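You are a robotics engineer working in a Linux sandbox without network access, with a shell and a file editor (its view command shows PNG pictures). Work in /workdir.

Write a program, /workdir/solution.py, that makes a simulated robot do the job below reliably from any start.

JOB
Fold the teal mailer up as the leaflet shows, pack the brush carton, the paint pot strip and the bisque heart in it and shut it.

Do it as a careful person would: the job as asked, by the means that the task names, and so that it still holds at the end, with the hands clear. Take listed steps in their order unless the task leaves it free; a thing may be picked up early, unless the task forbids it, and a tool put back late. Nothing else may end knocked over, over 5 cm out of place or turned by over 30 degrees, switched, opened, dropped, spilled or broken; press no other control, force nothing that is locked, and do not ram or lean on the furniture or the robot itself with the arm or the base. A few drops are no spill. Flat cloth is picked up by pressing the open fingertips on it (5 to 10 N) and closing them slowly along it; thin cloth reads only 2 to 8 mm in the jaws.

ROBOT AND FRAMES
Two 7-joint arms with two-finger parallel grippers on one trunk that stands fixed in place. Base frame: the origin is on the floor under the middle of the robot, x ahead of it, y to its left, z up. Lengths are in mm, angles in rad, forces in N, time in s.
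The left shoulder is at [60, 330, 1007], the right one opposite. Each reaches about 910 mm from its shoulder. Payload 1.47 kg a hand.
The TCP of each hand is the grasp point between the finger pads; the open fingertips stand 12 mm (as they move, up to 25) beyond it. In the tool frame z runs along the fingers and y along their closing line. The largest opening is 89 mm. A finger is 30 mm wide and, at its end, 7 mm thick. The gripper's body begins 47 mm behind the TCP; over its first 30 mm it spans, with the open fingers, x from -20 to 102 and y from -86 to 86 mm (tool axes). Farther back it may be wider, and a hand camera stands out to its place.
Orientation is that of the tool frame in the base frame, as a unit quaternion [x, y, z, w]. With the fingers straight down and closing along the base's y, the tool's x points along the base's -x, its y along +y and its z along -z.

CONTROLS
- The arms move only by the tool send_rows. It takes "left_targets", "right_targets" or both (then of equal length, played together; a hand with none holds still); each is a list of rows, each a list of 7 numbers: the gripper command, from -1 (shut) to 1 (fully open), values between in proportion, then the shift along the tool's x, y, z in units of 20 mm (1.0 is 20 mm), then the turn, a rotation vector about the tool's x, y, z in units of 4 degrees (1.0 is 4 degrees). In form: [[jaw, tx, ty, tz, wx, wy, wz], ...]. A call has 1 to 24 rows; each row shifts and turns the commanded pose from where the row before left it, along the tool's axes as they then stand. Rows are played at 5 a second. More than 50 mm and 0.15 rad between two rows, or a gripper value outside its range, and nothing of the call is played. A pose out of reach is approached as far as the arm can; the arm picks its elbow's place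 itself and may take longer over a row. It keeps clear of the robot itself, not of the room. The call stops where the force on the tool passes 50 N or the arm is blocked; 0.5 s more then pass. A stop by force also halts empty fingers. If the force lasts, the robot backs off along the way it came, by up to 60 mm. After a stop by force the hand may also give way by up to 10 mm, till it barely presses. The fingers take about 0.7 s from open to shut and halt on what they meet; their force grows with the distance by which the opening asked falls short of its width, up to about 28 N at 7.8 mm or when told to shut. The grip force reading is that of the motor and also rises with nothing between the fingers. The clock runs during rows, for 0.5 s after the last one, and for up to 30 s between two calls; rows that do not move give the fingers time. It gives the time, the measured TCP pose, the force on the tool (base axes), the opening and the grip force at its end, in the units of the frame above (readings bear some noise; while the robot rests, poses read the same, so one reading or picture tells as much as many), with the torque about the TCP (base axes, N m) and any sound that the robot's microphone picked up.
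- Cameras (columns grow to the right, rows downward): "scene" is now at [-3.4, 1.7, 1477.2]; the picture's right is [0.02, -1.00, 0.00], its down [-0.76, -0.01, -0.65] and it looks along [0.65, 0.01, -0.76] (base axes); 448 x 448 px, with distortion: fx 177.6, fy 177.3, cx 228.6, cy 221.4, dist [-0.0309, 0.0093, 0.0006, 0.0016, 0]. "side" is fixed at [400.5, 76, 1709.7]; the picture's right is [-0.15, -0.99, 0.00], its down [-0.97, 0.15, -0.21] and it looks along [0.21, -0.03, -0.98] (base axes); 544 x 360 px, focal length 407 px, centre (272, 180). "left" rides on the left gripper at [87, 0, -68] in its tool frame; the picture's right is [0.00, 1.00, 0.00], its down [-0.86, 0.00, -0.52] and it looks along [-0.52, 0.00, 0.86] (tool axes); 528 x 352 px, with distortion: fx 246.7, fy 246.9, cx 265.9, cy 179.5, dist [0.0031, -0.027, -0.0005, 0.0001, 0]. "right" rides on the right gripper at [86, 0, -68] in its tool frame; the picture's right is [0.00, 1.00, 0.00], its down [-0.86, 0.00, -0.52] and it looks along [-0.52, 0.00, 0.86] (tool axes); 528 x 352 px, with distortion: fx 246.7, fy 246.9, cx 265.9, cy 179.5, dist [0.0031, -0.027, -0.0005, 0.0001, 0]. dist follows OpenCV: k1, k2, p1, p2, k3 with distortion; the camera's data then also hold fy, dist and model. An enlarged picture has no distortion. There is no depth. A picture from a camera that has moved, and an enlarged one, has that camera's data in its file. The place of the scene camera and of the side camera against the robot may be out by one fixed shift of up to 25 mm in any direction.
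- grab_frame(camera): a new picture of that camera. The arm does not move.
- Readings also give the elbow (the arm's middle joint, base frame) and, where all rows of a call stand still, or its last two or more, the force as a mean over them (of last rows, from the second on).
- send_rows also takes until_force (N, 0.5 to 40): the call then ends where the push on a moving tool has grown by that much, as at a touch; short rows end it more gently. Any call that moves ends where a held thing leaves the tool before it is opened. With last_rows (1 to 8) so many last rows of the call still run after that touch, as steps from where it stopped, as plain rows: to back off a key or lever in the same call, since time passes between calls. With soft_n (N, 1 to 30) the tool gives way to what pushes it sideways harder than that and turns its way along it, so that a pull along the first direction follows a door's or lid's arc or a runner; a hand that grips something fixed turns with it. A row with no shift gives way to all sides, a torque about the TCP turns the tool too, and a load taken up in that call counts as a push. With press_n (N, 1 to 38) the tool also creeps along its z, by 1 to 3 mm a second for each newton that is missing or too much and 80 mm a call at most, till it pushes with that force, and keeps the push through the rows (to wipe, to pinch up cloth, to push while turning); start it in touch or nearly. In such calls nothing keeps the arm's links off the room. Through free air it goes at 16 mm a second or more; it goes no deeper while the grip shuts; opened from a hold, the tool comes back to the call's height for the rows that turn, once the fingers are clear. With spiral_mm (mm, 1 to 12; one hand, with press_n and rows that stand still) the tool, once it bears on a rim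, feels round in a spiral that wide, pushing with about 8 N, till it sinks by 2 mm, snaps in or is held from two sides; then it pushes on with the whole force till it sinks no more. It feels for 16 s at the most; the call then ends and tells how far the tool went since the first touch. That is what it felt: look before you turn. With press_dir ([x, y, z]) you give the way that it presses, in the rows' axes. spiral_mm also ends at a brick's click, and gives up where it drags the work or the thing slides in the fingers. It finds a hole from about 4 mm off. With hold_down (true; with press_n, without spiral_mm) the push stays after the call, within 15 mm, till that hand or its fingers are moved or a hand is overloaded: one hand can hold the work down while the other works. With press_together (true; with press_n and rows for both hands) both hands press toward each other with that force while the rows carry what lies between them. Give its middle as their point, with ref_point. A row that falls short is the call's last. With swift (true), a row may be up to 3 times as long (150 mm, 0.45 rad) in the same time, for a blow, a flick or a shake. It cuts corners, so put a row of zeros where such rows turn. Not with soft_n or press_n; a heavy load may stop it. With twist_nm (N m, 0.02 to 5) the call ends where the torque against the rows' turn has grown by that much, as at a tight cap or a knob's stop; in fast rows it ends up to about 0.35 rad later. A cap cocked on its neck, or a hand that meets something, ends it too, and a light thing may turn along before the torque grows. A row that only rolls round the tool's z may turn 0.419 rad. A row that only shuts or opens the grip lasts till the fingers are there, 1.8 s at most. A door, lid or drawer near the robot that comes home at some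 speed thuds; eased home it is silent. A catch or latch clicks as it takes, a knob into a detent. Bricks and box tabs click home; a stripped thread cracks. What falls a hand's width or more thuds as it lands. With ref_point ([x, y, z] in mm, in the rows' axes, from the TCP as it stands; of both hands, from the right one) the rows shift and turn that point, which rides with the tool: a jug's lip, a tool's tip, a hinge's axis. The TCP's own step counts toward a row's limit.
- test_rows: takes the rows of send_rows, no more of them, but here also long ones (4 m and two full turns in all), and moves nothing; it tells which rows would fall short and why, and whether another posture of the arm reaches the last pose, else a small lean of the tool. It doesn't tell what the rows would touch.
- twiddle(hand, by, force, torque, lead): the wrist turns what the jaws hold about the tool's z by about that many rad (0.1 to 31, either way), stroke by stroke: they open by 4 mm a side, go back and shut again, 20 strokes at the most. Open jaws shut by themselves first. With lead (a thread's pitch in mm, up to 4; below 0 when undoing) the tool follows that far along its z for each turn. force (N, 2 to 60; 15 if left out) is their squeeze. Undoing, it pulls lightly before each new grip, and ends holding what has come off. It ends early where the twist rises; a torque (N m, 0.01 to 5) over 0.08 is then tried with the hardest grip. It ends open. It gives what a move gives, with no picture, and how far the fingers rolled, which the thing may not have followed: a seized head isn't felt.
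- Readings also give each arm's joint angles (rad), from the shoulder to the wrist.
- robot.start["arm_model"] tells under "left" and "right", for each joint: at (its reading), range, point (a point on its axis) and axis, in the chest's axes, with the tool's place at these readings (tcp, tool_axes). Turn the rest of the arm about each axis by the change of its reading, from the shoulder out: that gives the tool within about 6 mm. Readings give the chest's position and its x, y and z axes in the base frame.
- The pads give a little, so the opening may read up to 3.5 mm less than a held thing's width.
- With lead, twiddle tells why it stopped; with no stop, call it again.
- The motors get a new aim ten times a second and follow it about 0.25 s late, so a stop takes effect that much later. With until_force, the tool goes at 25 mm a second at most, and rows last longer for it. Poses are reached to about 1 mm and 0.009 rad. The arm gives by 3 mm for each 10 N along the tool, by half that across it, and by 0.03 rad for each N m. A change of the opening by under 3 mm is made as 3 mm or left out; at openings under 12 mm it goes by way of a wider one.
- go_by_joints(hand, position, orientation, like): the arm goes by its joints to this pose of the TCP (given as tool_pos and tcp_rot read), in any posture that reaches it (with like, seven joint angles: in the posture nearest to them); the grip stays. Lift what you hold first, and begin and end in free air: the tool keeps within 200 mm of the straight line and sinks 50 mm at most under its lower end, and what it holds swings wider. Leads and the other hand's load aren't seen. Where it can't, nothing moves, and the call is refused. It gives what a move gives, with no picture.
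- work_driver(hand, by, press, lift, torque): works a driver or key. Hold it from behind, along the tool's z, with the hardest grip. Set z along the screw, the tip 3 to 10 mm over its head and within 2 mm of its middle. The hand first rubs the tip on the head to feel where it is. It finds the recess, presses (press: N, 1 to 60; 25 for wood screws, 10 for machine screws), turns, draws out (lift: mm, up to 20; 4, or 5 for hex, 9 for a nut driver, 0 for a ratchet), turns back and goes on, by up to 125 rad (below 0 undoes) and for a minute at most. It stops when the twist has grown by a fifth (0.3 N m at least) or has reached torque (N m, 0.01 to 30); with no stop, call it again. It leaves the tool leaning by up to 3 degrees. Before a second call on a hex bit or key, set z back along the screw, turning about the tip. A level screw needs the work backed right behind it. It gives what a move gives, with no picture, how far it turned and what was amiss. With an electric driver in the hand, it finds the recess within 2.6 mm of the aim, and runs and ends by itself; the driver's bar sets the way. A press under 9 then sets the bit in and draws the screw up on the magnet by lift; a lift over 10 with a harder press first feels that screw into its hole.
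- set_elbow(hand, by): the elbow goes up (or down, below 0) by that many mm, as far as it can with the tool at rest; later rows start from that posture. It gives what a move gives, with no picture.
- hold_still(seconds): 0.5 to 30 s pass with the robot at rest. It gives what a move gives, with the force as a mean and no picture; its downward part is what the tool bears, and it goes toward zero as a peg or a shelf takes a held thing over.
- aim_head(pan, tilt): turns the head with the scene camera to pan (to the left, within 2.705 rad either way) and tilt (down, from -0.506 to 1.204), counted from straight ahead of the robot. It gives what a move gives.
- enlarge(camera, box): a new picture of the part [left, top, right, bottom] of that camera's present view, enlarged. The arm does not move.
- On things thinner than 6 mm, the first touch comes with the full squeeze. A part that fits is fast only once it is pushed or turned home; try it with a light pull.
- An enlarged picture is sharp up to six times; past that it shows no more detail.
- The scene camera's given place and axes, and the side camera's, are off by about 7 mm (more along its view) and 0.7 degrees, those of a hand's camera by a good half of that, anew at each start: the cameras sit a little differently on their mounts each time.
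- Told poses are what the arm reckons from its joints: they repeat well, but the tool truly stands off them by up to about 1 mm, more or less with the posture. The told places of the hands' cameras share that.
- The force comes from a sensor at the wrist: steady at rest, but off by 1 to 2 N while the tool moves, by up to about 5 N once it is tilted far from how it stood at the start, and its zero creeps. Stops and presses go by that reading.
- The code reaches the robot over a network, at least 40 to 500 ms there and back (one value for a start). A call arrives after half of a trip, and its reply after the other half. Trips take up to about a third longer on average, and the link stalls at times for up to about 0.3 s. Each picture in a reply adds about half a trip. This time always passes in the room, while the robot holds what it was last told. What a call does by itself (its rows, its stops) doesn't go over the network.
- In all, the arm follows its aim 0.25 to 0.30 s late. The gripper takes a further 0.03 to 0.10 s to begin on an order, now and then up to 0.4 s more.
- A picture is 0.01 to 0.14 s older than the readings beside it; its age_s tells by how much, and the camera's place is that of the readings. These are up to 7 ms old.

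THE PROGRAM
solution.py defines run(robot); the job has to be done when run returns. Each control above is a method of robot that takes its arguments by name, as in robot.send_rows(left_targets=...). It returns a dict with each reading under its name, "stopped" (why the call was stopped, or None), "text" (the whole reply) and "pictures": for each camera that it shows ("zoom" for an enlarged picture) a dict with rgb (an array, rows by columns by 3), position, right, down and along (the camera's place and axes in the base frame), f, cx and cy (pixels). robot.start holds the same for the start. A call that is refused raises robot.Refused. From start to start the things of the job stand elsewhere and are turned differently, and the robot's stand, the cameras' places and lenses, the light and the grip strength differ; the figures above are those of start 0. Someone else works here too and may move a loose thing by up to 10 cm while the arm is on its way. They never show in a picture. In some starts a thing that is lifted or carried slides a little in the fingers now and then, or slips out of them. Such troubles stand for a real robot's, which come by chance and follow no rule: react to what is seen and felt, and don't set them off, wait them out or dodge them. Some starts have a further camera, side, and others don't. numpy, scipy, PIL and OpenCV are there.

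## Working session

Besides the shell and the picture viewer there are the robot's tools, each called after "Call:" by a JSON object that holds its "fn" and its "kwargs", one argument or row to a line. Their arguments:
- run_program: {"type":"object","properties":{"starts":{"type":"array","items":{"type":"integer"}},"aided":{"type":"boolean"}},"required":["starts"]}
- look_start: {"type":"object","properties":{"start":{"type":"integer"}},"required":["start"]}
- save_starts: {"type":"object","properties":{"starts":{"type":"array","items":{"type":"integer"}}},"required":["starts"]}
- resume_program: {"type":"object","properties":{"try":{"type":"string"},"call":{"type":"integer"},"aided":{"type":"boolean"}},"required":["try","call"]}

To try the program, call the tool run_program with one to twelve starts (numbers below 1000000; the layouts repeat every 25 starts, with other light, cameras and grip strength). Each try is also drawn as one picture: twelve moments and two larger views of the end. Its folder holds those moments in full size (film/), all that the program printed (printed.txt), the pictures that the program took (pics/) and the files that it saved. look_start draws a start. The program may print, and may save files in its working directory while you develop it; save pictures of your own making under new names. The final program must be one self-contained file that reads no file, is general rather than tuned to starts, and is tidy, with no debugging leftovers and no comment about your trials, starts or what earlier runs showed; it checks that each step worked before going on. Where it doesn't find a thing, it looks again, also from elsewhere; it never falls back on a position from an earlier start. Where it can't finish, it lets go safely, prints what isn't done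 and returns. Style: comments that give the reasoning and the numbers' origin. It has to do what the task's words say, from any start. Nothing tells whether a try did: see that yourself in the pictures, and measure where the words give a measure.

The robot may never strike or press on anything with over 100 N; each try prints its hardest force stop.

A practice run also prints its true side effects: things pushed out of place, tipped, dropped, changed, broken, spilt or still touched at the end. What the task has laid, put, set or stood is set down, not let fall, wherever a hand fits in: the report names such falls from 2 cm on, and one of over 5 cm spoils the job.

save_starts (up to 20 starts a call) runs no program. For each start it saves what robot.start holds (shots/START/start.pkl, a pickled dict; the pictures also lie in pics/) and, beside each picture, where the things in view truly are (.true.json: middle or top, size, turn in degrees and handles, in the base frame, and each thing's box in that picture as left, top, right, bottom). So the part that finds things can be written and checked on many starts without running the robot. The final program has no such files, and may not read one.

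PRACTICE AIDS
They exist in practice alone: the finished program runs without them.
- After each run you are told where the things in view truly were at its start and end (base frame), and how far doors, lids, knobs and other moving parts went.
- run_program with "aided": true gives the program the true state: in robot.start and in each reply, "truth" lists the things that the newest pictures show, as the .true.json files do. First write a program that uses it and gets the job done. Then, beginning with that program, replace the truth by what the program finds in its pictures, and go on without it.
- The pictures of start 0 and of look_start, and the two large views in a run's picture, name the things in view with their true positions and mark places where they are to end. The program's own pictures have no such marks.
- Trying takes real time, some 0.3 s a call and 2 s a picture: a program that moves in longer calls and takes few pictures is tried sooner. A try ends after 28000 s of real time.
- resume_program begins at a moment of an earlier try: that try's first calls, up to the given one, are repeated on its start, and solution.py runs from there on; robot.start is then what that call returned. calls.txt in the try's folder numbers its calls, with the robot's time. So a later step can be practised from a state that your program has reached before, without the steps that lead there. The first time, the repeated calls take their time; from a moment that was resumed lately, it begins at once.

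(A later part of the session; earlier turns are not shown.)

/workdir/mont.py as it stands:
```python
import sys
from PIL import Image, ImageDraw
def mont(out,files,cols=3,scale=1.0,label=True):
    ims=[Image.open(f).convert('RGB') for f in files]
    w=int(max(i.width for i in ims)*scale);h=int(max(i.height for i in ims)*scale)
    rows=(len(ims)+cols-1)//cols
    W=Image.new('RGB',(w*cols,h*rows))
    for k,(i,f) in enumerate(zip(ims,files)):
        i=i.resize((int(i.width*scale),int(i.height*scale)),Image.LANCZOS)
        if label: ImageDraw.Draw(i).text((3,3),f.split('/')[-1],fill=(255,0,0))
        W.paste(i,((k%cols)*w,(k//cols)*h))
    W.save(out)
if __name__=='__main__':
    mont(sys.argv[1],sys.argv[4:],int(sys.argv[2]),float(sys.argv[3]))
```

```bash
cd /workdir; cat > lib1.py <<'E'
import numpy as np, pickle
from scipy.spatial.transform import Rotation as Rot
def unit(v): v=np.asarray(v,float); return v/np.linalg.norm(v)
def rz(d): return Rot.from_euler('z',d,degrees=True).as_matrix()
def az(d): return np.array([np.cos(np.radians(d)),np.sin(np.radians(d)),0])
def orient(spin,lx,ly):
    """spin: azimuth of the camera side; (lx,ly): lean of the body in degrees toward +x,+y"""
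    x=az(spin); z=np.array([0,0,-1.]); R=np.column_stack([x,np.cross(z,x),z])
    return Rot.from_rotvec(np.radians([-ly,lx,0])).as_matrix()@R
def params(R,near):
    up=-R[:,2]; a=np.degrees(np.arccos(np.clip(up[2],-1,1))); n=np.hypot(up[0],up[1])
    lx,ly=(up[:2]/n*a) if n>1e-9 else (0,0)
    x=Rot.from_rotvec(np.radians([ly,-lx,0])).as_matrix()@R[:,0]
    s=np.degrees(np.arctan2(x[1],x[0])); s+=360*np.round((near-s)/360)
    return np.array([s,lx,ly])
def tiplen(w):
    a=np.arcsin(np.clip((w/2-8.9)/55,-1,1)); return 55*np.cos(a)-29.8
SH={'front wall':'F','back wall':'B','lid':'LID','tuck flap':'T','left front ear':'lfe','right front ear':'rfe','left back ear':'lbe','right back ear':'rbe','left outer wall':'lo','right outer wall':'ro','left wall top':'lt','right wall top':'rt','left inner wall':'li','right inner wall':'ri','left lid wing':'lw','right lid wing':'rw'}
def truth(r):
    th={t['name']:t for t in r.get('truth',[])}
    m=th.get('teal mailer')
    s='' if m is None else f"M{[int(v) for v in m['centre']]} {m['yaw']+90:.0f} t{m['tilt']} "
    return s+' '.join(f"{v}={th['teal mailer '+k]['now']:.0f}" for k,v in SH.items() if 'teal mailer '+k in th and abs(th['teal mailer '+k]['now'])>0.4)
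class Bot:
    """state per hand: [x,y,z of fingertip, spin,lx,ly, opening] in the base frame"""
    def __init__(s,robot):
        s.r=robot; s.last=robot.start; s.q={}
        for h,sg in(('left',1),('right',-1)):
            j7=s.last[h+'_joint angles'][6]
            w=s.last[h+'_grip_width']
            s.q[h]=np.array([0,0,0,180+sg*np.degrees(j7+2.6),0,0,w if w>2 else 0]); s.sync(h)
        s.o=np.array([0,0,750.]); s.yaw=0
        s.cams={k:v for k,v in robot.start.get('pictures',{}).items() if k in('scene','side')}
    def sync(s,h):
        R=Rot.from_quat(s.last[h+'_tcp_rot']).as_matrix(); q=s.q[h]
        q[:3]=np.array(s.last[h+'_tool_pos'])+R[:,2]*tiplen(q[6]); q[3:6]=params(R,q[3])
    def aid(s):
        if not any(t['name']=='teal mailer' for t in s.last.get('truth',[])): s.last={**s.last,'truth':s.r.grab_frame(camera='side')['truth']}
        m={t['name']:t for t in s.last['truth']}['teal mailer']; s.o=np.array([*m['centre'][:2],750.]); s.yaw=m['yaw']+90
    def base(s,b):
        R=rz(s.yaw); return np.array([*(s.o+R@b[:3]),b[3]+s.yaw,*(R[:2,:2]@b[4:6]),b[6]])
    def box(s,q):
        R=rz(-s.yaw); return np.array([*(R@(q[:3]-s.o)),q[3]-s.yaw,*(R[:2,:2]@q[4:6]),q[6]])
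    def at(s,h): return s.box(s.q[h])
    def full(s,prev,w):
        b=prev.copy()
        for i,v in enumerate(w):
            if v is not None: b[i]=v
        return b
    def tcp(s,q):
        R=orient(*q[3:6]); return q[:3]-R[:,2]*tiplen(q[6]),R
    def move(s,left=None,right=None,step=35,turn=7,**kw):
        """each: list of waypoints (x,y,z,spin,lx,ly,w) in the box frame; None keeps"""
        ways={h:w for h,w in(('left',left),('right',right)) if w is not None}
        ways={h:(w if isinstance(w,list) else [w]) for h,w in ways.items()}
        N=max(map(len,ways.values())); seq={h:[s.q[h].copy()] for h in ways}
        for i in range(N):
            tg={h:s.base(s.full(s.box(seq[h][-1]),w[i] if i<len(w) else ())) for h,w in ways.items()}
            n=1
            for h in ways:
                a,b=seq[h][-1],tg[h]; d=b-a
                n=max(n,np.linalg.norm(d[:3])/step,(abs(d[3])+np.linalg.norm(d[4:6]))/turn,abs(d[6])/max(step,3))
            n=int(np.ceil(n-1e-6))
            for h in ways:
                a=seq[h][-1]; seq[h]+=[a+(tg[h]-a)*(k+1)/n for k in range(n)]
        rows={}
        for h in ways:
            P=[s.tcp(q) for q in seq[h]]
            rows[h]=[[float(v) for v in(np.clip(q[6]/44.4-1,-1,1),*(R0.T@(p1-p0)/20),*(np.degrees(Rot.from_matrix(R0.T@R1).as_rotvec())/4))] for (p0,R0),(p1,R1),q in zip(P,P[1:],seq[h][1:])]
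        n=len(next(iter(rows.values())))
        for i in range(0,n,24):
            s.last=s.r.send_rows(**{h+'_targets':r[i:i+24] for h,r in rows.items()},**kw)
            for h in ways: s.q[h]=seq[h][min(i+24,n)].copy()
            if s.last['stopped']:
                if 'as was asked' not in s.last['stopped']: print('STOP',s.last['stopped'][:200])
                for h in ways: s.sync(h)
                return s.last
        for h in ways:
            e=np.linalg.norm(s.tcp(s.q[h])[0]-s.last[h+'_tool_pos'])
            if e>4: print('SHORT',h,round(e,1),s.last[h+'_joint angles'],[l for l in s.last['text'].split('\n') if ':' not in l or 'short' in l])
        return s.last
    def L(s,*w,**kw): return s.move(left=list(w) if isinstance(w[0],tuple) else [w],**kw)
    def R(s,*w,**kw): return s.move(right=list(w) if isinstance(w[0],tuple) else [w],**kw)
    def H(s,h,*w,**kw): return s.move(**{h:list(w) if isinstance(w[0],tuple) else [w]},**kw)
    def press(s,h,n,d=(0,0,-1),rows=5):
        R=orient(*s.q[h][3:6]); j=float(np.clip(s.q[h][6]/44.4-1,-1,1))
        s.last=s.r.send_rows(**{h+'_targets':[[j,0,0,0,0,0,0]]*rows},press_n=n,press_dir=[float(v) for v in R.T@rz(s.yaw)@np.array(d,float)],hold_down=True); s.sync(h)
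    def still(s,t=0.5): s.last=s.r.hold_still(seconds=t)
    def meas(s,h):
        r=s.last; R=Rot.from_quat(r[h+'_tcp_rot']).as_matrix()
        return rz(-s.yaw)@(np.array(r[h+'_tool_pos'])+R[:,2]*tiplen(r[h+'_grip_width'])-s.o)
    def force(s,h): return rz(-s.yaw)@np.array(s.last.get(h+'_mean force',s.last[h+'_force']))
    def say(s,tag,hs='lr'):
        r=s.last; out=[tag]
        for h in('left','right'):
            if h[0] in hs: out.append(f"{h[0]}({' '.join('%.1f'%v for v in s.meas(h))}) F({' '.join('%.1f'%v for v in s.force(h))})")
        snd=[l for l in r['text'].split('\n') if 'sound' in l or 'heard' in l or 'click' in l]
        print(*out,truth(r),*snd)
    def zoom(s,cam='scene',p=(0,0,20),half=150):
        if cam not in s.cams: s.cams[cam]=s.r.grab_frame(camera=cam)['pictures'][cam]
        z=s.cams[cam]
        d=s.o+rz(s.yaw)@np.array(p,float)-z['position']; k=z['f']/(d@z['along'])
        u=z['cx']+k*(d@z['right']); v=z['cy']+k*(d@z['down']); w=half*k
        r=s.r.enlarge(camera=cam,box=[int(u-w),int(v-w),int(u+w),int(v+w)]); s.last={**s.last,'truth':r.get('truth',[])}; return r
    def snap(s,cam):
        r=s.r.grab_frame(camera=cam); s.last={**s.last,'truth':r.get('truth',[])}; return r['pictures'][cam]
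_=None
E
cat lib1.py > solution.py; cat >> solution.py <<'E'
def run(robot):
    B=Bot(robot); B.aid()
    B.move(left=(0,40,120,180,10,30,0),right=(-130,-35,120,180,0,-10,0))
    B.L(_,_,14); B.L(_,_,-5,until_force=3,step=2); B.say('touch','l')
    B.press('left',15); B.say('press','l')
    B.R(_,_,12); B.R(_,_,-5,until_force=3,step=1); B.still(); B.say('touch','r')
    z0=B.at('right')[2]+0.8
    B.R(_,_,z0); B.still(); B.say('up','r')
    B.R(-112,_,_,until_force=3,step=1); B.still(); B.say('edge')
    x0=B.at('right')[0]
    for a in (3,6,10,15,20,30,40,50,60):
        t=np.radians(a)
        B.R(x0+57*(1-np.cos(t))+0.5,_,z0+57*np.sin(t),step=2); B.still(); B.say(f'a{a}','r')
    B.zoom('scene'); B.snap('right')
    B.R(-135,_,70,step=5); B.say('off','r')
    for k in range(3): B.still(4); B.say('still','r')
E
```

```text
(no output)
```

Call:
{"fn": "run_program", "kwargs": {
  "starts": [12],
  "aided": true
}}

```text
start 12: the program ran to its end; ended at 59 s after 35 calls; force stops 0; side effects: kit box is still touched; picture: runs/006_start12/film.png
truly, at the start (base frame, mm): teal mailer middle [577.0, 56.0, 751.0], turned -93.0 degrees; brush carton middle [738.0, -177.0, 758.0], turned 134.0 degrees; teal mailer inside top [581.0, 56.0, 753.0], turned -93.0 degrees; paint pot strip middle [717.0, 236.0, 758.0], turned -71.0 degrees; bisque heart middle [645.0, -281.0, 758.0], turned 4.0 degrees; teal mailer left front ear middle [511.0, 159.0, 751.0], turned to -0.0 degrees (shut 90.0, open 0.0); teal mailer front wall middle [504.0, 60.0, 751.0], turned to 0.0 degrees (shut 90.0, open 0.0); teal mailer right front ear middle [499.0, -39.0, 751.0], turned to -0.0 degrees (shut 90.0, open 0.0); teal mailer right inner wall middle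 [568.0, -119.0, 751.0], turned to -0.0 degrees (shut 90.0, open 0.0); teal mailer left outer wall middle [584.0, 168.0, 751.0], turned to -0.0 degrees (shut 90.0, open 0.0); teal mailer left wall top middle [585.0, 200.0, 751.0], turned to -0.0 degrees (shut 90.0, open 0.0); teal mailer right wall top middle [569.0, -88.0, 751.0], turned to -0.0 degrees (shut 90.0, open 0.0); teal mailer left inner wall middle [587.0, 231.0, 751.0], turned to -0.0 degrees (shut 90.0, open 0.0); teal mailer right outer wall middle [571.0, -56.0, 751.0], turned to -0.0 degrees (shut 90.0, open 0.0); drying fan plug middle [515.0, -422.0, 865.0], turned 0.0 degrees; teal mailer left back ear middle [655.0, 151.0, 751.0], turned to 0.0 degrees (shut 90.0, open 0.0)
truly, at the end (base frame, mm): teal mailer middle [580.0, 56.0, 751.0], turned -93.0 degrees; brush carton middle [738.0, -177.0, 758.0], turned 134.0 degrees; teal mailer inside top [584.0, 56.0, 753.0], turned -93.0 degrees; paint pot strip middle [717.0, 236.0, 758.0], turned -71.0 degrees; bisque heart middle [645.0, -281.0, 758.0], turned 4.0 degrees; teal mailer left outer wall middle [586.0, 168.0, 752.0], turned to 0.0 degrees (shut 90.0, open 0.0); teal mailer left back ear middle [657.0, 152.0, 752.0], turned to 0.0 degrees (shut 90.0, open 0.0); teal mailer back wall middle [654.0, 52.0, 751.0], turned to 0.0 degrees (shut 90.0, open 0.0); teal mailer left front ear middle [513.0, 159.0, 752.0], turned to 0.0 degrees (shut 90.0, open 0.0); teal mailer left wall top middle [587.0, 200.0, 752.0], turned to -0.0 degrees (shut 90.0, open 0.0); teal mailer front wall middle [506.0, 60.0, 752.0], turned to 0.2 degrees (shut 90.0, open 0.0); teal mailer left inner wall middle [589.0, 230.0, 752.0], turned to -0.0 degrees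 (shut 90.0, open 0.0); teal mailer right front ear middle [503.0, -40.0, 752.0], turned to 0.0 degrees (shut 90.0, open 0.0); teal mailer left lid wing middle [731.0, 141.0, 752.0], turned to 0.0 degrees (shut 90.0, open 0.0); teal mailer lid middle [726.0, 48.0, 752.0], turned to -0.0 degrees (shut 90.0, open 0.0); teal mailer right outer wall middle [574.0, -56.0, 751.0], turned to 0.0 degrees (shut 90.0, open 0.0)
truly, parts that move: teal mailer left front ear turns from 90 (shut) to 0 (open) degrees: -0 at the start, -0 to -0 on the way, 0 at the end; teal mailer front wall turns from 90 (shut) to 0 (open) degrees: 0 at the start, 0 to 0.2 on the way, 0.2 at the end; teal mailer right front ear turns from 90 (shut) to 0 (open) degrees: -0 at the start, -0 to -0 on the way, 0 at the end; teal mailer right inner wall turns from 90 (shut) to 0 (open) degrees: -0 at the start, -0 to -0 on the way, -0 at the end; teal mailer left outer wall turns from 90 (shut) to 0 (open) degrees: -0 at the start, -0 to -0 on the way, 0 at the end; teal mailer left wall top turns from 90 (shut) to 0 (open) degrees: -0 at the start, -0 to -0 on the way, -0 at the end; teal mailer right wall top turns from 90 (shut) to 0 (open) degrees: -0 at the start, -0 to -0 on the way, -0 at the end; teal mailer left inner wall turns from 90 (shut) to 0 (open) degrees: -0 at the start, -0 to -0 on the way, -0 at the end
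touch l(0.6 39.6 7.3) F(0.0 -0.7 1.3) M[578, 56, 751] -3 t0 
press l(1.1 39.4 5.4) F(-3.6 1.2 11.9) M[578, 56, 751] -3 t0 
touch r(-131.6 -36.0 1.3) F(0.3 0.3 -0.1) M[578, 56, 751] -3 t0 
up r(-131.6 -36.0 1.3) F(0.3 0.3 -0.2) M[578, 56, 751] -3 t0 
edge l(2.3 39.5 5.6) F(-2.0 0.5 13.9) r(-115.2 -36.0 2.0) F(0.1 0.2 -0.2) M[580, 56, 751] -3 t0 
a3 r(-114.3 -35.9 4.6) F(-0.2 0.2 -0.3) M[580, 56, 751] -3 t0 
a6 r(-114.3 -35.8 7.7) F(0.1 0.0 -0.2) M[580, 56, 751] -3 t0 
a10 r(-113.2 -36.4 11.5) F(0.5 -0.1 -0.4) M[580, 56, 751] -3 t0 
a15 r(-111.9 -36.2 16.3) F(0.4 0.5 -0.3) M[580, 56, 751] -3 t0 
a20 r(-110.5 -36.4 20.9) F(0.2 0.5 -0.1) M[580, 56, 751] -3 t0 
a30 r(-106.6 -36.6 30.4) F(0.1 0.5 -0.6) M[580, 56, 751] -3 t0 
a40 r(-100.7 -36.2 38.7) F(0.5 0.5 -0.5) M[580, 56, 751] -3 t0 
a50 r(-93.7 -36.5 45.6) F(0.2 0.5 -0.3) M[580, 56, 751] -3 t0 
a60 r(-85.6 -36.6 51.2) F(-0.2 0.2 -0.3) M[580, 56, 751] -3 t0 
off r(-135.1 -36.3 69.8) F(-0.2 0.9 0.0) M[580, 56, 751] -3 t0 
still r(-135.2 -36.1 69.3) F(-0.1 0.6 0.2) M[580, 56, 751] -3 t0 
still r(-135.2 -36.1 69.3) F(-0.1 0.6 0.2) M[580, 56, 751] -3 t0 
still r(-135.2 -36.1 69.3) F(-0.1 0.5 0.2) M[580, 56, 751] -3 t0
```

```bash
cd /workdir; cat lib1.py > solution.py; cat >> solution.py <<'E'
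def run(robot):
    B=Bot(robot); B.aid()
    B.move(left=(0,40,120,180,0,30,0),right=(-130,-35,120,180,0,0,0))
    B.L(_,_,14); B.L(_,_,-5,until_force=3,step=2); B.say('touch','l')
    B.press('left',20); B.say('press','l')
    for spin,half in((180,15),(90,7)):
        B.R(-130,_,60,spin); B.R(-130,_,12); B.R(_,_,-5,until_force=3,step=1); B.still(); B.say('touch','r')
        z0=B.at('right')[2]+0.3
        B.R(-104-half,_,z0,step=2); B.still(); B.say('near','r')
        d=[float(v) for v in orient(*B.q['right'][3:6]).T@rz(B.yaw)@[1,0,0]]
        B.last=robot.send_rows(right_targets=[[-1,0,0,0,0,0,0]]*3,press_n=5,press_dir=d); B.sync('right'); B.say('pressed')
        for k in range(4):
            B.last=robot.send_rows(right_targets=[[-1,0,0,-0.06,0,0,0]]*4,press_n=5,press_dir=d); B.sync('right'); B.say('up')
        B.zoom('scene',(-80,0,0),80); B.snap('right')
        B.R(-135,_,_,step=5); B.say('off','r')
        B.still(4); B.say('still','r')
E
cat > pr.sh <<'E'
d=$(ls -d runs/* | tail -1); echo $d; cut -c1-${1:-230} $d/printed.txt
E
```

```text
(no output)
```

Call:
{"fn": "run_program", "kwargs": {
  "starts": [12],
  "aided": true
}}

```text
start 12: the program ran to its end; ended at 58 s after 34 calls; force stops 0; side effects: kit box is still touched; picture: runs/007_start12/film.png
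truly, at the start (base frame, mm): teal mailer middle [577.0, 56.0, 751.0], turned -93.0 degrees; brush carton middle [738.0, -177.0, 758.0], turned 134.0 degrees; teal mailer inside top [581.0, 56.0, 753.0], turned -93.0 degrees; paint pot strip middle [717.0, 236.0, 758.0], turned -71.0 degrees; bisque heart middle [645.0, -281.0, 758.0], turned 4.0 degrees; teal mailer left front ear middle [511.0, 159.0, 751.0], turned to -0.0 degrees (shut 90.0, open 0.0); teal mailer front wall middle [504.0, 60.0, 751.0], turned to 0.0 degrees (shut 90.0, open 0.0); teal mailer right front ear middle [499.0, -39.0, 751.0], turned to -0.0 degrees (shut 90.0, open 0.0); teal mailer right inner wall middle [568.0, -119.0, 751.0], turned to -0.0 degrees (shut 90.0, open 0.0); teal mailer left outer wall middle [584.0, 168.0, 751.0], turned to -0.0 degrees (shut 90.0, open 0.0); teal mailer left wall top middle [585.0, 200.0, 751.0], turned to -0.0 degrees (shut 90.0, open 0.0); teal mailer right wall top middle [569.0, -88.0, 751.0], turned to -0.0 degrees (shut 90.0, open 0.0); teal mailer left inner wall middle [587.0, 231.0, 751.0], turned to -0.0 degrees (shut 90.0, open 0.0); teal mailer right outer wall middle [571.0, -56.0, 751.0], turned to -0.0 degrees (shut 90.0, open 0.0); drying fan plug middle [515.0, -422.0, 865.0], turned 0.0 degrees; teal mailer left back ear middle [655.0, 151.0, 751.0], turned to 0.0 degrees (shut 90.0, open 0.0)
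truly, at the end (base frame, mm): teal mailer middle [582.0, 54.0, 751.0], turned -92.0 degrees; brush carton middle [738.0, -177.0, 758.0], turned 134.0 degrees; teal mailer inside top [586.0, 54.0, 753.0], turned -92.0 degrees; paint pot strip middle [717.0, 236.0, 758.0], turned -71.0 degrees; bisque heart middle [645.0, -281.0, 758.0], turned 4.0 degrees; teal mailer left outer wall middle [586.0, 166.0, 752.0], turned to 0.1 degrees (shut 90.0, open 0.0); teal mailer front wall middle [508.0, 58.0, 752.0], turned to 0.2 degrees (shut 90.0, open 0.0); teal mailer left front ear middle [513.0, 157.0, 752.0], turned to 0.0 degrees (shut 90.0, open 0.0); teal mailer left back ear middle [658.0, 151.0, 752.0], turned to 0.0 degrees (shut 90.0, open 0.0); teal mailer left wall top middle [588.0, 198.0, 752.0], turned to -0.0 degrees (shut 90.0, open 0.0); teal mailer back wall middle [656.0, 51.0, 751.0], turned to 0.0 degrees (shut 90.0, open 0.0); teal mailer right front ear middle [505.0, -42.0, 752.0], turned to 0.0 degrees (shut 90.0, open 0.0); teal mailer left inner wall middle [589.0, 229.0, 752.0], turned to -0.0 degrees (shut 90.0, open 0.0); teal mailer left lid wing middle [731.0, 141.0, 752.0], turned to 0.0 degrees (shut 90.0, open 0.0); teal mailer lid middle [728.0, 49.0, 752.0], turned to -0.0 degrees (shut 90.0, open 0.0); teal mailer right outer wall middle [577.0, -57.0, 752.0], turned to 0.1 degrees (shut 90.0, open 0.0)
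truly, parts that move: teal mailer left front ear turns from 90 (shut) to 0 (open) degrees: -0 at the start, -0 to -0 on the way, 0 at the end; teal mailer front wall turns from 90 (shut) to 0 (open) degrees: 0 at the start, 0 to 6.9 on the way, 0.2 at the end; teal mailer right front ear turns from 90 (shut) to 0 (open) degrees: -0 at the start, -0 to -0 on the way, 0 at the end; teal mailer right inner wall turns from 90 (shut) to 0 (open) degrees: -0 at the start, -0 to -0 on the way, -0 at the end; teal mailer left outer wall turns from 90 (shut) to 0 (open) degrees: -0 at the start, -0 to 0.1 on the way, 0.1 at the end; teal mailer left wall top turns from 90 (shut) to 0 (open) degrees: -0 at the start, -0 to -0 on the way, -0 at the end; teal mailer right wall top turns from 90 (shut) to 0 (open) degrees: -0 at the start, -0 to -0 on the way, -0 at the end; teal mailer left inner wall turns from 90 (shut) to 0 (open) degrees: -0 at the start, -0 to -0 on the way, -0 at the end
touch l(0.4 40.5 4.9) F(0.3 -0.2 0.7) M[577, 56, 751] -3 t0 
press l(1.2 40.1 3.4) F(-5.1 3.3 15.9) M[578, 55, 751] -3 t0 
touch r(-130.7 -35.3 0.7) F(-0.3 0.4 -0.1) M[578, 55, 751] -3 t0 
near r(-118.8 -35.5 1.2) F(-0.1 0.4 0.1) M[579, 55, 751] -3 t0 
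pressed l(2.7 39.7 3.5) F(-4.7 3.0 19.7) r(-114.2 -35.7 0.3) F(-1.7 -0.2 0.4) M[580, 55, 751] -3 t0 
up l(3.1 39.6 3.4) F(-2.7 2.1 18.7) r(-113.2 -36.0 3.9) F(-3.8 -1.1 -1.0) M[580, 55, 751] -3 t0 F=3
up l(3.6 39.4 3.5) F(-1.4 1.4 18.1) r(-108.6 -35.0 10.5) F(-0.2 0.4 -0.3) M[581, 55, 751] -2 t0 F=1
up l(3.7 39.3 3.4) F(-3.2 1.8 20.5) r(-101.0 -35.3 15.4) F(0.0 -0.1 -0.5) M[581, 55, 751] -3 t0 F=1
up l(3.7 39.2 3.4) F(-2.8 2.0 20.3) r(-91.9 -35.2 20.2) F(0.1 0.2 -0.1) M[581, 55, 751] -3 t0 F=1
off r(-135.6 -35.4 20.9) F(0.2 0.1 -0.2) M[581, 55, 751] -3 t0 F=1
still r(-135.4 -35.4 20.7) F(0.2 0.2 -0.2) M[581, 55, 751] -3 t0 F=1
touch r(-130.5 -35.1 0.6) F(0.2 0.4 -0.2) M[581, 55, 751] -3 t0 F=0
near r(-110.5 -34.9 0.6) F(-0.3 0.2 0.0) M[581, 55, 751] -3 t0 F=0
pressed l(4.0 39.1 3.4) F(-1.1 1.3 19.8) r(-104.8 -34.4 0.3) F(-0.1 0.5 0.4) M[581, 55, 751] -3 t0 F=0
up l(4.1 39.1 3.4) F(-0.9 1.3 19.7) r(-103.1 -36.0 2.6) F(-4.1 -0.8 -0.8) M[581, 55, 751] -2 t0 F=3
up l(4.1 39.3 3.3) F(-0.9 1.1 19.6) r(-102.3 -36.0 6.9) F(-4.5 -0.9 -1.6) M[582, 55, 751] -2 t0 F=7
up l(4.1 39.3 3.3) F(-0.8 1.2 19.4) r(-95.9 -34.8 14.5) F(-0.2 0.6 -0.6) M[582, 55, 751] -2 t0 
up l(4.1 39.3 3.3) F(-1.1 1.2 19.8) r(-87.2 -35.2 18.8) F(0.3 0.8 -0.3) M[582, 55, 751] -2 t0 
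off r(-135.6 -34.9 19.6) F(0.3 0.5 -0.5) M[582, 55, 751] -2 t0 
still r(-135.6 -35.1 19.5) F(0.4 0.4 -0.4) M[582, 54, 751] -2 t0
```

```bash
cd /workdir; cat lib1.py > solution.py; cat >> solution.py <<'E'
def run(robot):
    B=Bot(robot); B.aid()
    B.move(left=(25,40,120,180,10,30,0),right=(-130,-35,120,90,0,0,0))
    B.L(_,_,14); B.L(_,_,-5,until_force=3,step=2); B.say('touch','l')
    B.press('left',28); B.say('press','l')
    half=7
    B.R(-130,_,12); B.R(_,_,-5,until_force=3,step=1); B.still(); B.say('touch','r')
    z0=B.at('right')[2]; B.aid()
    B.R(-102-half,_,z0,step=2); B.still(); B.say('near','r')
    d=[float(v) for v in orient(*B.q['right'][3:6]).T@rz(B.yaw)@[1,0,0]]
    B.last=robot.send_rows(right_targets=[[-1,0,0,0,0,0,0]]*3+[[-1,0,0,-0.08,0,0,0]]*14,press_n=10,press_dir=d); B.sync('right'); B.say('pressed')
    B.zoom('scene',(-80,0,0),80); B.still(); B.say('still'); B.aid()
    x,y,z=B.meas('right')
    for k in range(9):
        x+=6
        B.R(x,_,_,step=3); B.still(); B.say('push','r')
    B.zoom('scene',(-80,0,0),80)
    B.R(-135,_,_,step=5); B.say('off','r')
    for k in range(3): B.still(4); B.say('still','r')
E
```

```text
(no output)
```

Call:
{"fn": "run_program", "kwargs": {
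  "starts": [12],
  "aided": true
}}

```text
start 12: the program ran to its end; ended at 63 s after 35 calls; force stops 0; side effects: kit box is still touched; picture: runs/008_start12/film.png
truly, at the start (base frame, mm): teal mailer middle [577.0, 56.0, 751.0], turned -93.0 degrees; brush carton middle [738.0, -177.0, 758.0], turned 134.0 degrees; teal mailer inside top [581.0, 56.0, 753.0], turned -93.0 degrees; paint pot strip middle [717.0, 236.0, 758.0], turned -71.0 degrees; bisque heart middle [645.0, -281.0, 758.0], turned 4.0 degrees; teal mailer left front ear middle [511.0, 159.0, 751.0], turned to -0.0 degrees (shut 90.0, open 0.0); teal mailer front wall middle [504.0, 60.0, 751.0], turned to 0.0 degrees (shut 90.0, open 0.0); teal mailer right front ear middle [499.0, -39.0, 751.0], turned to -0.0 degrees (shut 90.0, open 0.0); teal mailer right inner wall middle [568.0, -119.0, 751.0], turned to -0.0 degrees (shut 90.0, open 0.0); teal mailer left outer wall middle [584.0, 168.0, 751.0], turned to -0.0 degrees (shut 90.0, open 0.0); teal mailer left wall top middle [585.0, 200.0, 751.0], turned to -0.0 degrees (shut 90.0, open 0.0); teal mailer right wall top middle [569.0, -88.0, 751.0], turned to -0.0 degrees (shut 90.0, open 0.0); teal mailer left inner wall middle [587.0, 231.0, 751.0], turned to -0.0 degrees (shut 90.0, open 0.0); teal mailer right outer wall middle [571.0, -56.0, 751.0], turned to -0.0 degrees (shut 90.0, open 0.0); drying fan plug middle [515.0, -422.0, 865.0], turned 0.0 degrees; teal mailer left back ear middle [655.0, 151.0, 751.0], turned to 0.0 degrees (shut 90.0, open 0.0)
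truly, at the end (base frame, mm): teal mailer middle [584.0, 54.0, 751.0], turned -92.0 degrees; brush carton middle [738.0, -177.0, 758.0], turned 134.0 degrees; teal mailer inside top [588.0, 54.0, 753.0], turned -92.0 degrees; paint pot strip middle [717.0, 236.0, 758.0], turned -71.0 degrees; bisque heart middle [645.0, -281.0, 758.0], turned 4.0 degrees; teal mailer left back ear middle [661.0, 150.0, 752.0], turned to 0.1 degrees (shut 90.0, open 0.0); teal mailer left outer wall middle [589.0, 166.0, 752.0], turned to 0.2 degrees (shut 90.0, open 0.0); teal mailer back wall middle [658.0, 51.0, 751.0], turned to 0.1 degrees (shut 90.0, open 0.0); teal mailer front wall middle [511.0, 57.0, 752.0], turned to 0.9 degrees (shut 90.0, open 0.0); teal mailer left wall top middle [590.0, 198.0, 752.0], turned to -0.0 degrees (shut 90.0, open 0.0); teal mailer right front ear middle [508.0, -42.0, 752.0], turned to -0.0 degrees (shut 90.0, open 0.0); teal mailer left front ear middle [516.0, 156.0, 752.0], turned to 0.0 degrees (shut 90.0, open 0.0); teal mailer left lid wing middle [734.0, 140.0, 752.0], turned to 0.0 degrees (shut 90.0, open 0.0); teal mailer left inner wall middle [592.0, 229.0, 752.0], turned to -0.0 degrees (shut 90.0, open 0.0); teal mailer lid middle [731.0, 48.0, 752.0], turned to -0.0 degrees (shut 90.0, open 0.0); teal mailer right back ear middle [652.0, -49.0, 752.0], turned to 0.0 degrees (shut 90.0, open 0.0)
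truly, parts that move: teal mailer left front ear turns from 90 (shut) to 0 (open) degrees: -0 at the start, -0 to -0 on the way, 0 at the end; teal mailer front wall turns from 90 (shut) to 0 (open) degrees: 0 at the start, 0 to 0.9 on the way, 0.9 at the end; teal mailer right front ear turns from 90 (shut) to 0 (open) degrees: -0 at the start, -0 to -0 on the way, -0 at the end; teal mailer right inner wall turns from 90 (shut) to 0 (open) degrees: -0 at the start, -0 to -0 on the way, -0 at the end; teal mailer left outer wall turns from 90 (shut) to 0 (open) degrees: -0 at the start, -0 to 0.2 on the way, 0.2 at the end; teal mailer left wall top turns from 90 (shut) to 0 (open) degrees: -0 at the start, -0 to -0 on the way, -0 at the end; teal mailer right wall top turns from 90 (shut) to 0 (open) degrees: -0 at the start, -0 to -0 on the way, -0 at the end; teal mailer left inner wall turns from 90 (shut) to 0 (open) degrees: -0 at the start, -0 to -0 on the way, -0 at the end
touch l(25.6 39.3 7.1) F(-0.3 -0.7 1.7) M[578, 56, 752] -3 t0 
press l(27.2 38.9 4.9) F(-7.1 2.7 20.6) M[579, 55, 751] -3 t0 
touch r(-131.2 -34.4 0.7) F(-0.3 0.2 -0.3) M[580, 55, 751] -3 t0 
near r(-108.6 -33.4 0.5) F(-1.6 0.6 1.5) M[580, 55, 751] -4 t0 
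pressed l(28.4 39.6 4.8) F(-2.9 1.0 26.4) r(-65.7 -33.3 22.9) F(-0.2 0.2 -0.1) M[584, 54, 751] -2 t0 F=1
still l(28.4 39.6 4.8) F(-2.7 1.0 26.2) r(-66.0 -33.3 22.8) F(-0.1 0.2 -0.2) M[584, 54, 751] -2 t0 F=1
push r(-65.2 -32.0 22.6) F(-0.2 0.5 -0.1) M[584, 54, 751] -2 t0 F=1
push r(-59.4 -33.0 22.1) F(0.2 0.4 -0.0) M[584, 54, 751] -2 t0 F=1
push r(-53.6 -32.6 22.6) F(-0.2 -0.0 0.1) M[584, 54, 751] -2 t0 F=1
push r(-47.7 -32.7 22.7) F(-0.0 0.5 -0.3) M[584, 54, 751] -2 t0 F=1
push r(-41.3 -33.1 22.3) F(-0.0 0.4 -0.4) M[584, 54, 751] -2 t0 F=1
push r(-34.9 -33.0 22.4) F(0.1 0.4 -0.2) M[584, 54, 751] -2 t0 F=1
push r(-29.2 -33.5 22.3) F(0.2 0.6 -0.3) M[584, 54, 751] -2 t0 F=1
push r(-23.3 -33.6 22.4) F(0.1 0.4 -0.1) M[584, 54, 751] -2 t0 F=1
push r(-16.9 -32.9 22.3) F(0.0 0.4 -0.2) M[584, 54, 751] -2 t0 F=1
off r(-134.8 -33.6 22.4) F(0.2 0.3 -0.3) M[584, 54, 751] -2 t0 F=1
still r(-134.6 -33.7 22.4) F(0.4 0.5 -0.4) M[584, 54, 751] -2 t0 F=1
still r(-134.6 -33.7 22.4) F(0.3 0.4 -0.4) M[584, 54, 751] -2 t0 F=1
still r(-134.6 -33.8 22.4) F(0.3 0.4 -0.3) M[584, 54, 751] -2 t0 F=1
```

```bash
cd /workdir; cat lib1.py > solution.py; cat >> solution.py <<'E'
def run(robot):
    B=Bot(robot); B.aid()
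    B.move(left=(25,30,120,180,10,25,0),right=(-150,-35,100,180,-45,0,0))
    B.L(_,_,14); B.L(_,_,-5,until_force=3,step=2); B.say('touch','l')
    B.press('left',20); B.say('press','l'); B.aid()
    # ramp under the overhang
    B.R(-130,_,-20);  B.R(-95,_,-22); B.still(); B.say('under','r')
    def put(a,r=50):
        t=np.radians(a); n=np.array([np.sin(t),np.cos(t)]); d=np.array([-np.cos(t),np.sin(t)])
        c=np.array([-45.5,1.5])+r*d-1.5*n          # upper corner of the fingertip
        B.R(c[0]-15*0.707,_,c[1]-15*0.707,step=3); B.still(); B.say(f'a{a}','r')
    for a in (0,3,6,10,15,20,30,45,30,20,10,0,30,60,75,90,75,60,45,30,15): put(a)
    B.still(10); B.say('wait','r')
    for a in (45,70,90,105,120,105,90,75,60,45): put(a)
    B.still(10); B.say('wait','r')
    B.still(20); B.say('wait','r')
    B.zoom('scene',(-50,0,0),120)
E
```

```text
(no output)
```

Call:
{"fn": "run_program", "kwargs": {
  "starts": [3],
  "aided": true
}}

```text
start 3: the program ran to its end; ended at 139 s after 73 calls; force stops 0; side effects: kit box is still touched; picture: runs/009_start3/film.png
truly, at the start (base frame, mm): teal mailer middle [505.0, 60.0, 751.0], turned -92.0 degrees; brush carton middle [744.0, -162.0, 758.0], turned -123.0 degrees; teal mailer inside top [509.0, 60.0, 753.0], turned -92.0 degrees; paint pot strip middle [551.0, 357.0, 758.0], turned 63.0 degrees; bisque heart middle [542.0, -198.0, 758.0], turned 140.0 degrees; drying fan plug middle [515.0, -322.0, 865.0], turned 0.0 degrees; teal mailer right inner wall middle [498.0, -115.0, 751.0], turned to -0.0 degrees (shut 90.0, open 0.0); teal mailer right wall top middle [499.0, -84.0, 751.0], turned to -0.0 degrees (shut 90.0, open 0.0); teal mailer left front ear middle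 [436.0, 162.0, 751.0], turned to -0.0 degrees (shut 90.0, open 0.0); teal mailer right front ear middle [429.0, -36.0, 751.0], turned to -0.0 degrees (shut 90.0, open 0.0); teal mailer right outer wall middle [501.0, -52.0, 751.0], turned to -0.0 degrees (shut 90.0, open 0.0); teal mailer left wall top middle [510.0, 204.0, 751.0], turned to -0.0 degrees (shut 90.0, open 0.0); teal mailer left inner wall middle [512.0, 235.0, 751.0], turned to -0.0 degrees (shut 90.0, open 0.0); teal mailer left outer wall middle [509.0, 172.0, 751.0], turned to -0.0 degrees (shut 90.0, open 0.0); teal mailer right back ear middle [573.0, -42.0, 751.0], turned to 0.0 degrees (shut 90.0, open 0.0); teal mailer front wall middle [431.0, 63.0, 751.0], turned to -0.0 degrees (shut 90.0, open 0.0)
truly, at the end (base frame, mm): teal mailer middle [511.0, 57.0, 751.0], turned -90.0 degrees; brush carton middle [744.0, -162.0, 758.0], turned -123.0 degrees; teal mailer inside top [515.0, 57.0, 753.0], turned -90.0 degrees; paint pot strip middle [551.0, 357.0, 758.0], turned 63.0 degrees; bisque heart middle [542.0, -198.0, 758.0], turned 140.0 degrees; teal mailer front wall middle [452.0, 56.0, 776.0], turned to 59.4 degrees (shut 90.0, open 0.0); teal mailer back wall middle [586.0, 57.0, 752.0], turned to 0.5 degrees (shut 90.0, open 0.0); teal mailer left back ear middle [583.0, 156.0, 752.0], turned to 0.1 degrees (shut 90.0, open 0.0); teal mailer left outer wall middle [511.0, 169.0, 752.0], turned to 0.9 degrees (shut 90.0, open 0.0); teal mailer right front ear middle [453.0, -43.0, 775.0], turned to -0.0 degrees (shut 90.0, open 0.0); teal mailer left front ear middle [452.0, 156.0, 775.0], turned to -0.0 degrees (shut 90.0, open 0.0); teal mailer left wall top middle [511.0, 200.0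, 752.0], turned to -0.0 degrees (shut 90.0, open 0.0); teal mailer lid middle [658.0, 57.0, 752.0], turned to -0.1 degrees (shut 90.0, open 0.0); teal mailer left lid wing middle [657.0, 150.0, 752.0], turned to 0.0 degrees (shut 90.0, open 0.0); teal mailer left inner wall middle [511.0, 231.0, 753.0], turned to -0.0 degrees (shut 90.0, open 0.0); teal mailer right back ear middle [584.0, -43.0, 752.0], turned to 0.0 degrees (shut 90.0, open 0.0)
truly, parts that move: teal mailer right inner wall turns from 90 (shut) to 0 (open) degrees: -0 at the start, -0 to -0 on the way, -0 at the end; teal mailer right wall top turns from 90 (shut) to 0 (open) degrees: -0 at the start, -0 to -0 on the way, -0 at the end; teal mailer left front ear turns from 90 (shut) to 0 (open) degrees: -0 at the start, -0 to -0 on the way, -0 at the end; teal mailer right front ear turns from 90 (shut) to 0 (open) degrees: -0 at the start, -0 to -0 on the way, -0 at the end; teal mailer right outer wall turns from 90 (shut) to 0 (open) degrees: -0 at the start, -0 to 1 on the way, 0.7 at the end; teal mailer left wall top turns from 90 (shut) to 0 (open) degrees: -0 at the start, -0 to -0 on the way, -0 at the end; teal mailer left inner wall turns from 90 (shut) to 0 (open) degrees: -0 at the start, -0 to -0 on the way, -0 at the end; teal mailer left outer wall turns from 90 (shut) to 0 (open) degrees: -0 at the start, -0 to 1.5 on the way, 0.9 at the end
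3 -0.3 -0.4) M[509, 58, 753] -1 t2 F=3 B=2 lo=0
a10 r(-106.4 -33.6 -1.3) F(-1.7 -0.1 -1.0) M[509, 58, 754] -1 t4 F=4 B=4 lo=1
a15 r(-105.6 -33.6 3.1) F(-2.5 -0.3 -1.1) M[509, 58, 755] -1 t5 F=4 B=5 lo=1
a20 r(-104.8 -33.4 7.1) F(-2.4 -0.2 -1.2) M[509, 58, 756] -1 t6 F=7 B=6 lo=1
a30 r(-102.4 -34.0 14.4) F(-4.0 -0.5 -1.8) M[510, 58, 757] -1 t7 F=10 B=8 lo=1
a45 r(-94.8 -34.3 24.4) F(-4.9 -0.8 -1.9) M[511, 57, 758] 0 t8 F=20 B=8 lo=2 ro=1
a30 r(-100.5 -33.2 14.9) F(-0.9 0.2 -1.7) M[511, 57, 756] 0 t6 F=14 B=6 lo=2
a20 r(-104.4 -33.4 7.1) F(-0.7 0.2 -0.9) M[510, 57, 754] 0 t4 F=11 B=4 lo=1
a10 r(-106.3 -32.9 -1.3) F(-0.6 -0.4 -0.4) M[510, 57, 752] 0 t0 F=10 B=1 lo=1
a0 r(-106.4 -33.6 -9.9) F(-0.2 -0.1 0.1) M[510, 57, 751] 0 t0 F=7 B=0 lo=1
a30 r(-101.3 -33.4 14.4) F(-2.1 0.1 -1.7) M[511, 57, 756] 0 t6 F=13 B=6 lo=1
a60 r(-84.7 -33.1 33.8) F(-4.1 0.1 -1.8) M[511, 57, 758] 0 t8 F=35 B=8 lo=1 ro=1
a75 r(-74.1 -33.1 38.7) F(-5.0 -0.1 -0.1) M[512, 57, 758] 0 t8 F=49 B=8 lo=1 ro=1
a90 r(-60.5 -32.4 41.5) F(-4.4 -0.6 -0.0) M[511, 57, 756] 0 t6 F=72 B=6 lo=1 ro=1
a75 r(-71.7 -34.3 39.2) F(-1.6 -1.3 -1.2) M[511, 57, 756] 0 t6 F=57 B=6 lo=1 ro=1
a60 r(-83.4 -33.0 33.9) F(-1.1 -0.3 -0.9) M[511, 57, 754] 0 t3 F=48 B=3 lo=1 ro=1
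a45 r(-93.1 -33.7 25.7) F(-0.5 0.1 -0.4) M[511, 57, 752] 0 t0 F=40 B=0 lo=1
a30 r(-101.1 -33.7 15.2) F(-0.2 -0.2 0.0) M[511, 57, 751] 0 t0 F=36 B=0 lo=1
a15 r(-105.6 -33.3 3.1) F(-0.3 -0.3 0.0) M[511, 57, 751] 0 t0 F=36 B=0 lo=1
wait r(-105.6 -33.3 3.1) F(-0.3 -0.3 -0.0) M[511, 57, 751] 0 t0 F=36 B=0 lo=1
a45 r(-93.0 -33.5 25.6) F(-0.5 -0.0 -0.7) M[511, 57, 752] 0 t0 F=41 B=0 lo=1
a70 r(-75.5 -33.6 38.1) F(-2.9 -0.1 -0.1) M[511, 57, 753] 0 t2 F=59 B=2 lo=1 ro=1
a90 r(-59.5 -33.1 42.2) F(-3.6 0.1 0.8) M[511, 57, 752] 0 t1 F=80 B=1 lo=1 ro=1
a105 r(-45.0 -32.6 41.7) F(-3.1 -0.0 2.2) M[511, 57, 751] 0 t0 F=97 B=0 lo=1 ro=1
a120 r(-32.6 -32.5 36.8) F(-2.7 0.8 2.0) M[511, 57, 751] 0 t0 F=112 B=0 lo=1 ro=1
a105 r(-45.1 -33.5 40.6) F(-2.3 0.6 -0.1) M[511, 57, 752] 0 t1 F=96 B=1 lo=1 ro=1
a90 r(-58.3 -33.4 41.4) F(-1.2 -0.5 -0.5) M[511, 57, 752] 0 t1 F=81 B=1 lo=1 ro=1
a75 r(-70.8 -33.6 39.6) F(-0.9 -0.6 -0.1) M[511, 57, 752] 0 t0 F=68 B=0 lo=1 ro=1
a60 r(-82.4 -33.7 34.4) F(-0.3 -0.4 0.1) M[511, 57, 751] 0 t0 F=60 B=0 lo=1 ro=1
a45 r(-92.3 -33.6 26.2) F(-0.4 -0.2 0.1) M[511, 57, 751] 0 t0 F=60 B=0 lo=1
wait r(-92.3 -33.6 26.1) F(-0.4 -0.3 0.1) M[511, 57, 751] 0 t0 F=60 B=0 lo=1
wait r(-92.3 -33.6 26.1) F(-0.3 -0.3 0.1) M[511, 57, 751] 0 t0 F=59 B=0 lo=1
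```

```bash
cd /workdir
cat > vis.py <<'E'
import numpy as np,cv2,json,glob,pickle
from PIL import Image
def loadpic(f):
    c=json.load(open(f[:-4]+'.json')); c={k:(np.array(v) if isinstance(v,list) else v) for k,v in c.items()}
    c['rgb']=np.array(Image.open(f).convert('RGB')); return c
def proj(c,P):
    d=np.asarray(P,float)-c['position']; z=d@c['along']; x=d@c['right']/z; y=d@c['down']/z
    if c.get('dist') is not None:
        k1,k2,p1,p2,k3=c['dist']; r=x*x+y*y; g=1+r*(k1+r*(k2+r*k3))
        x,y=x*g+2*p1*x*y+p2*(r+2*x*x),y*g+p1*(r+2*y*y)+2*p2*x*y
    return np.stack([c['cx']+c['f']*x,c['cy']+c.get('fy',c['f'])*y],-1)
def ortho(c,o,yaw,xr,yr,res,z=0):
    X,Y=np.meshgrid(np.arange(xr[1],xr[0],-res),np.arange(yr[1],yr[0],-res),indexing='ij')
    a=np.radians(yaw); P=np.stack([o[0]+X*np.cos(a)-Y*np.sin(a),o[1]+X*np.sin(a)+Y*np.cos(a),0*X+750+z],-1)
    uv=proj(c,P).astype(np.float32)-0.5
    return cv2.remap(c['rgb'],uv[...,0],uv[...,1],cv2.INTER_CUBIC)
def things(s):
    th={}
    for f in glob.glob(f'shots/{s}/pics/*.true.json'):
        for t in json.load(open(f))['things']: th[t['name']]=t
    return th
E
python3 - <<'E'
from vis import *
T=[]
for s in range(25):
    c=loadpic(f'shots/{s}/pics/000_side.png')
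    im=ortho(c,(0,0),0,(380,1000),(-520,520),3.0).copy()
    for x in (400,500,600,700,800,900): cv2.line(im,(0,int((1000-x)/3)),(8,int((1000-x)/3)),(255,0,0),1)
    cv2.line(im,(173,200),(173,207),(255,0,0),1)
    cv2.putText(im,str(s),(10,20),0,0.6,(255,0,0),2); T.append(im)
Image.fromarray(np.vstack([np.hstack(T[i*5:i*5+5]) for i in range(5)])).save('v/a.png')
E
```

```text
(no output)
```

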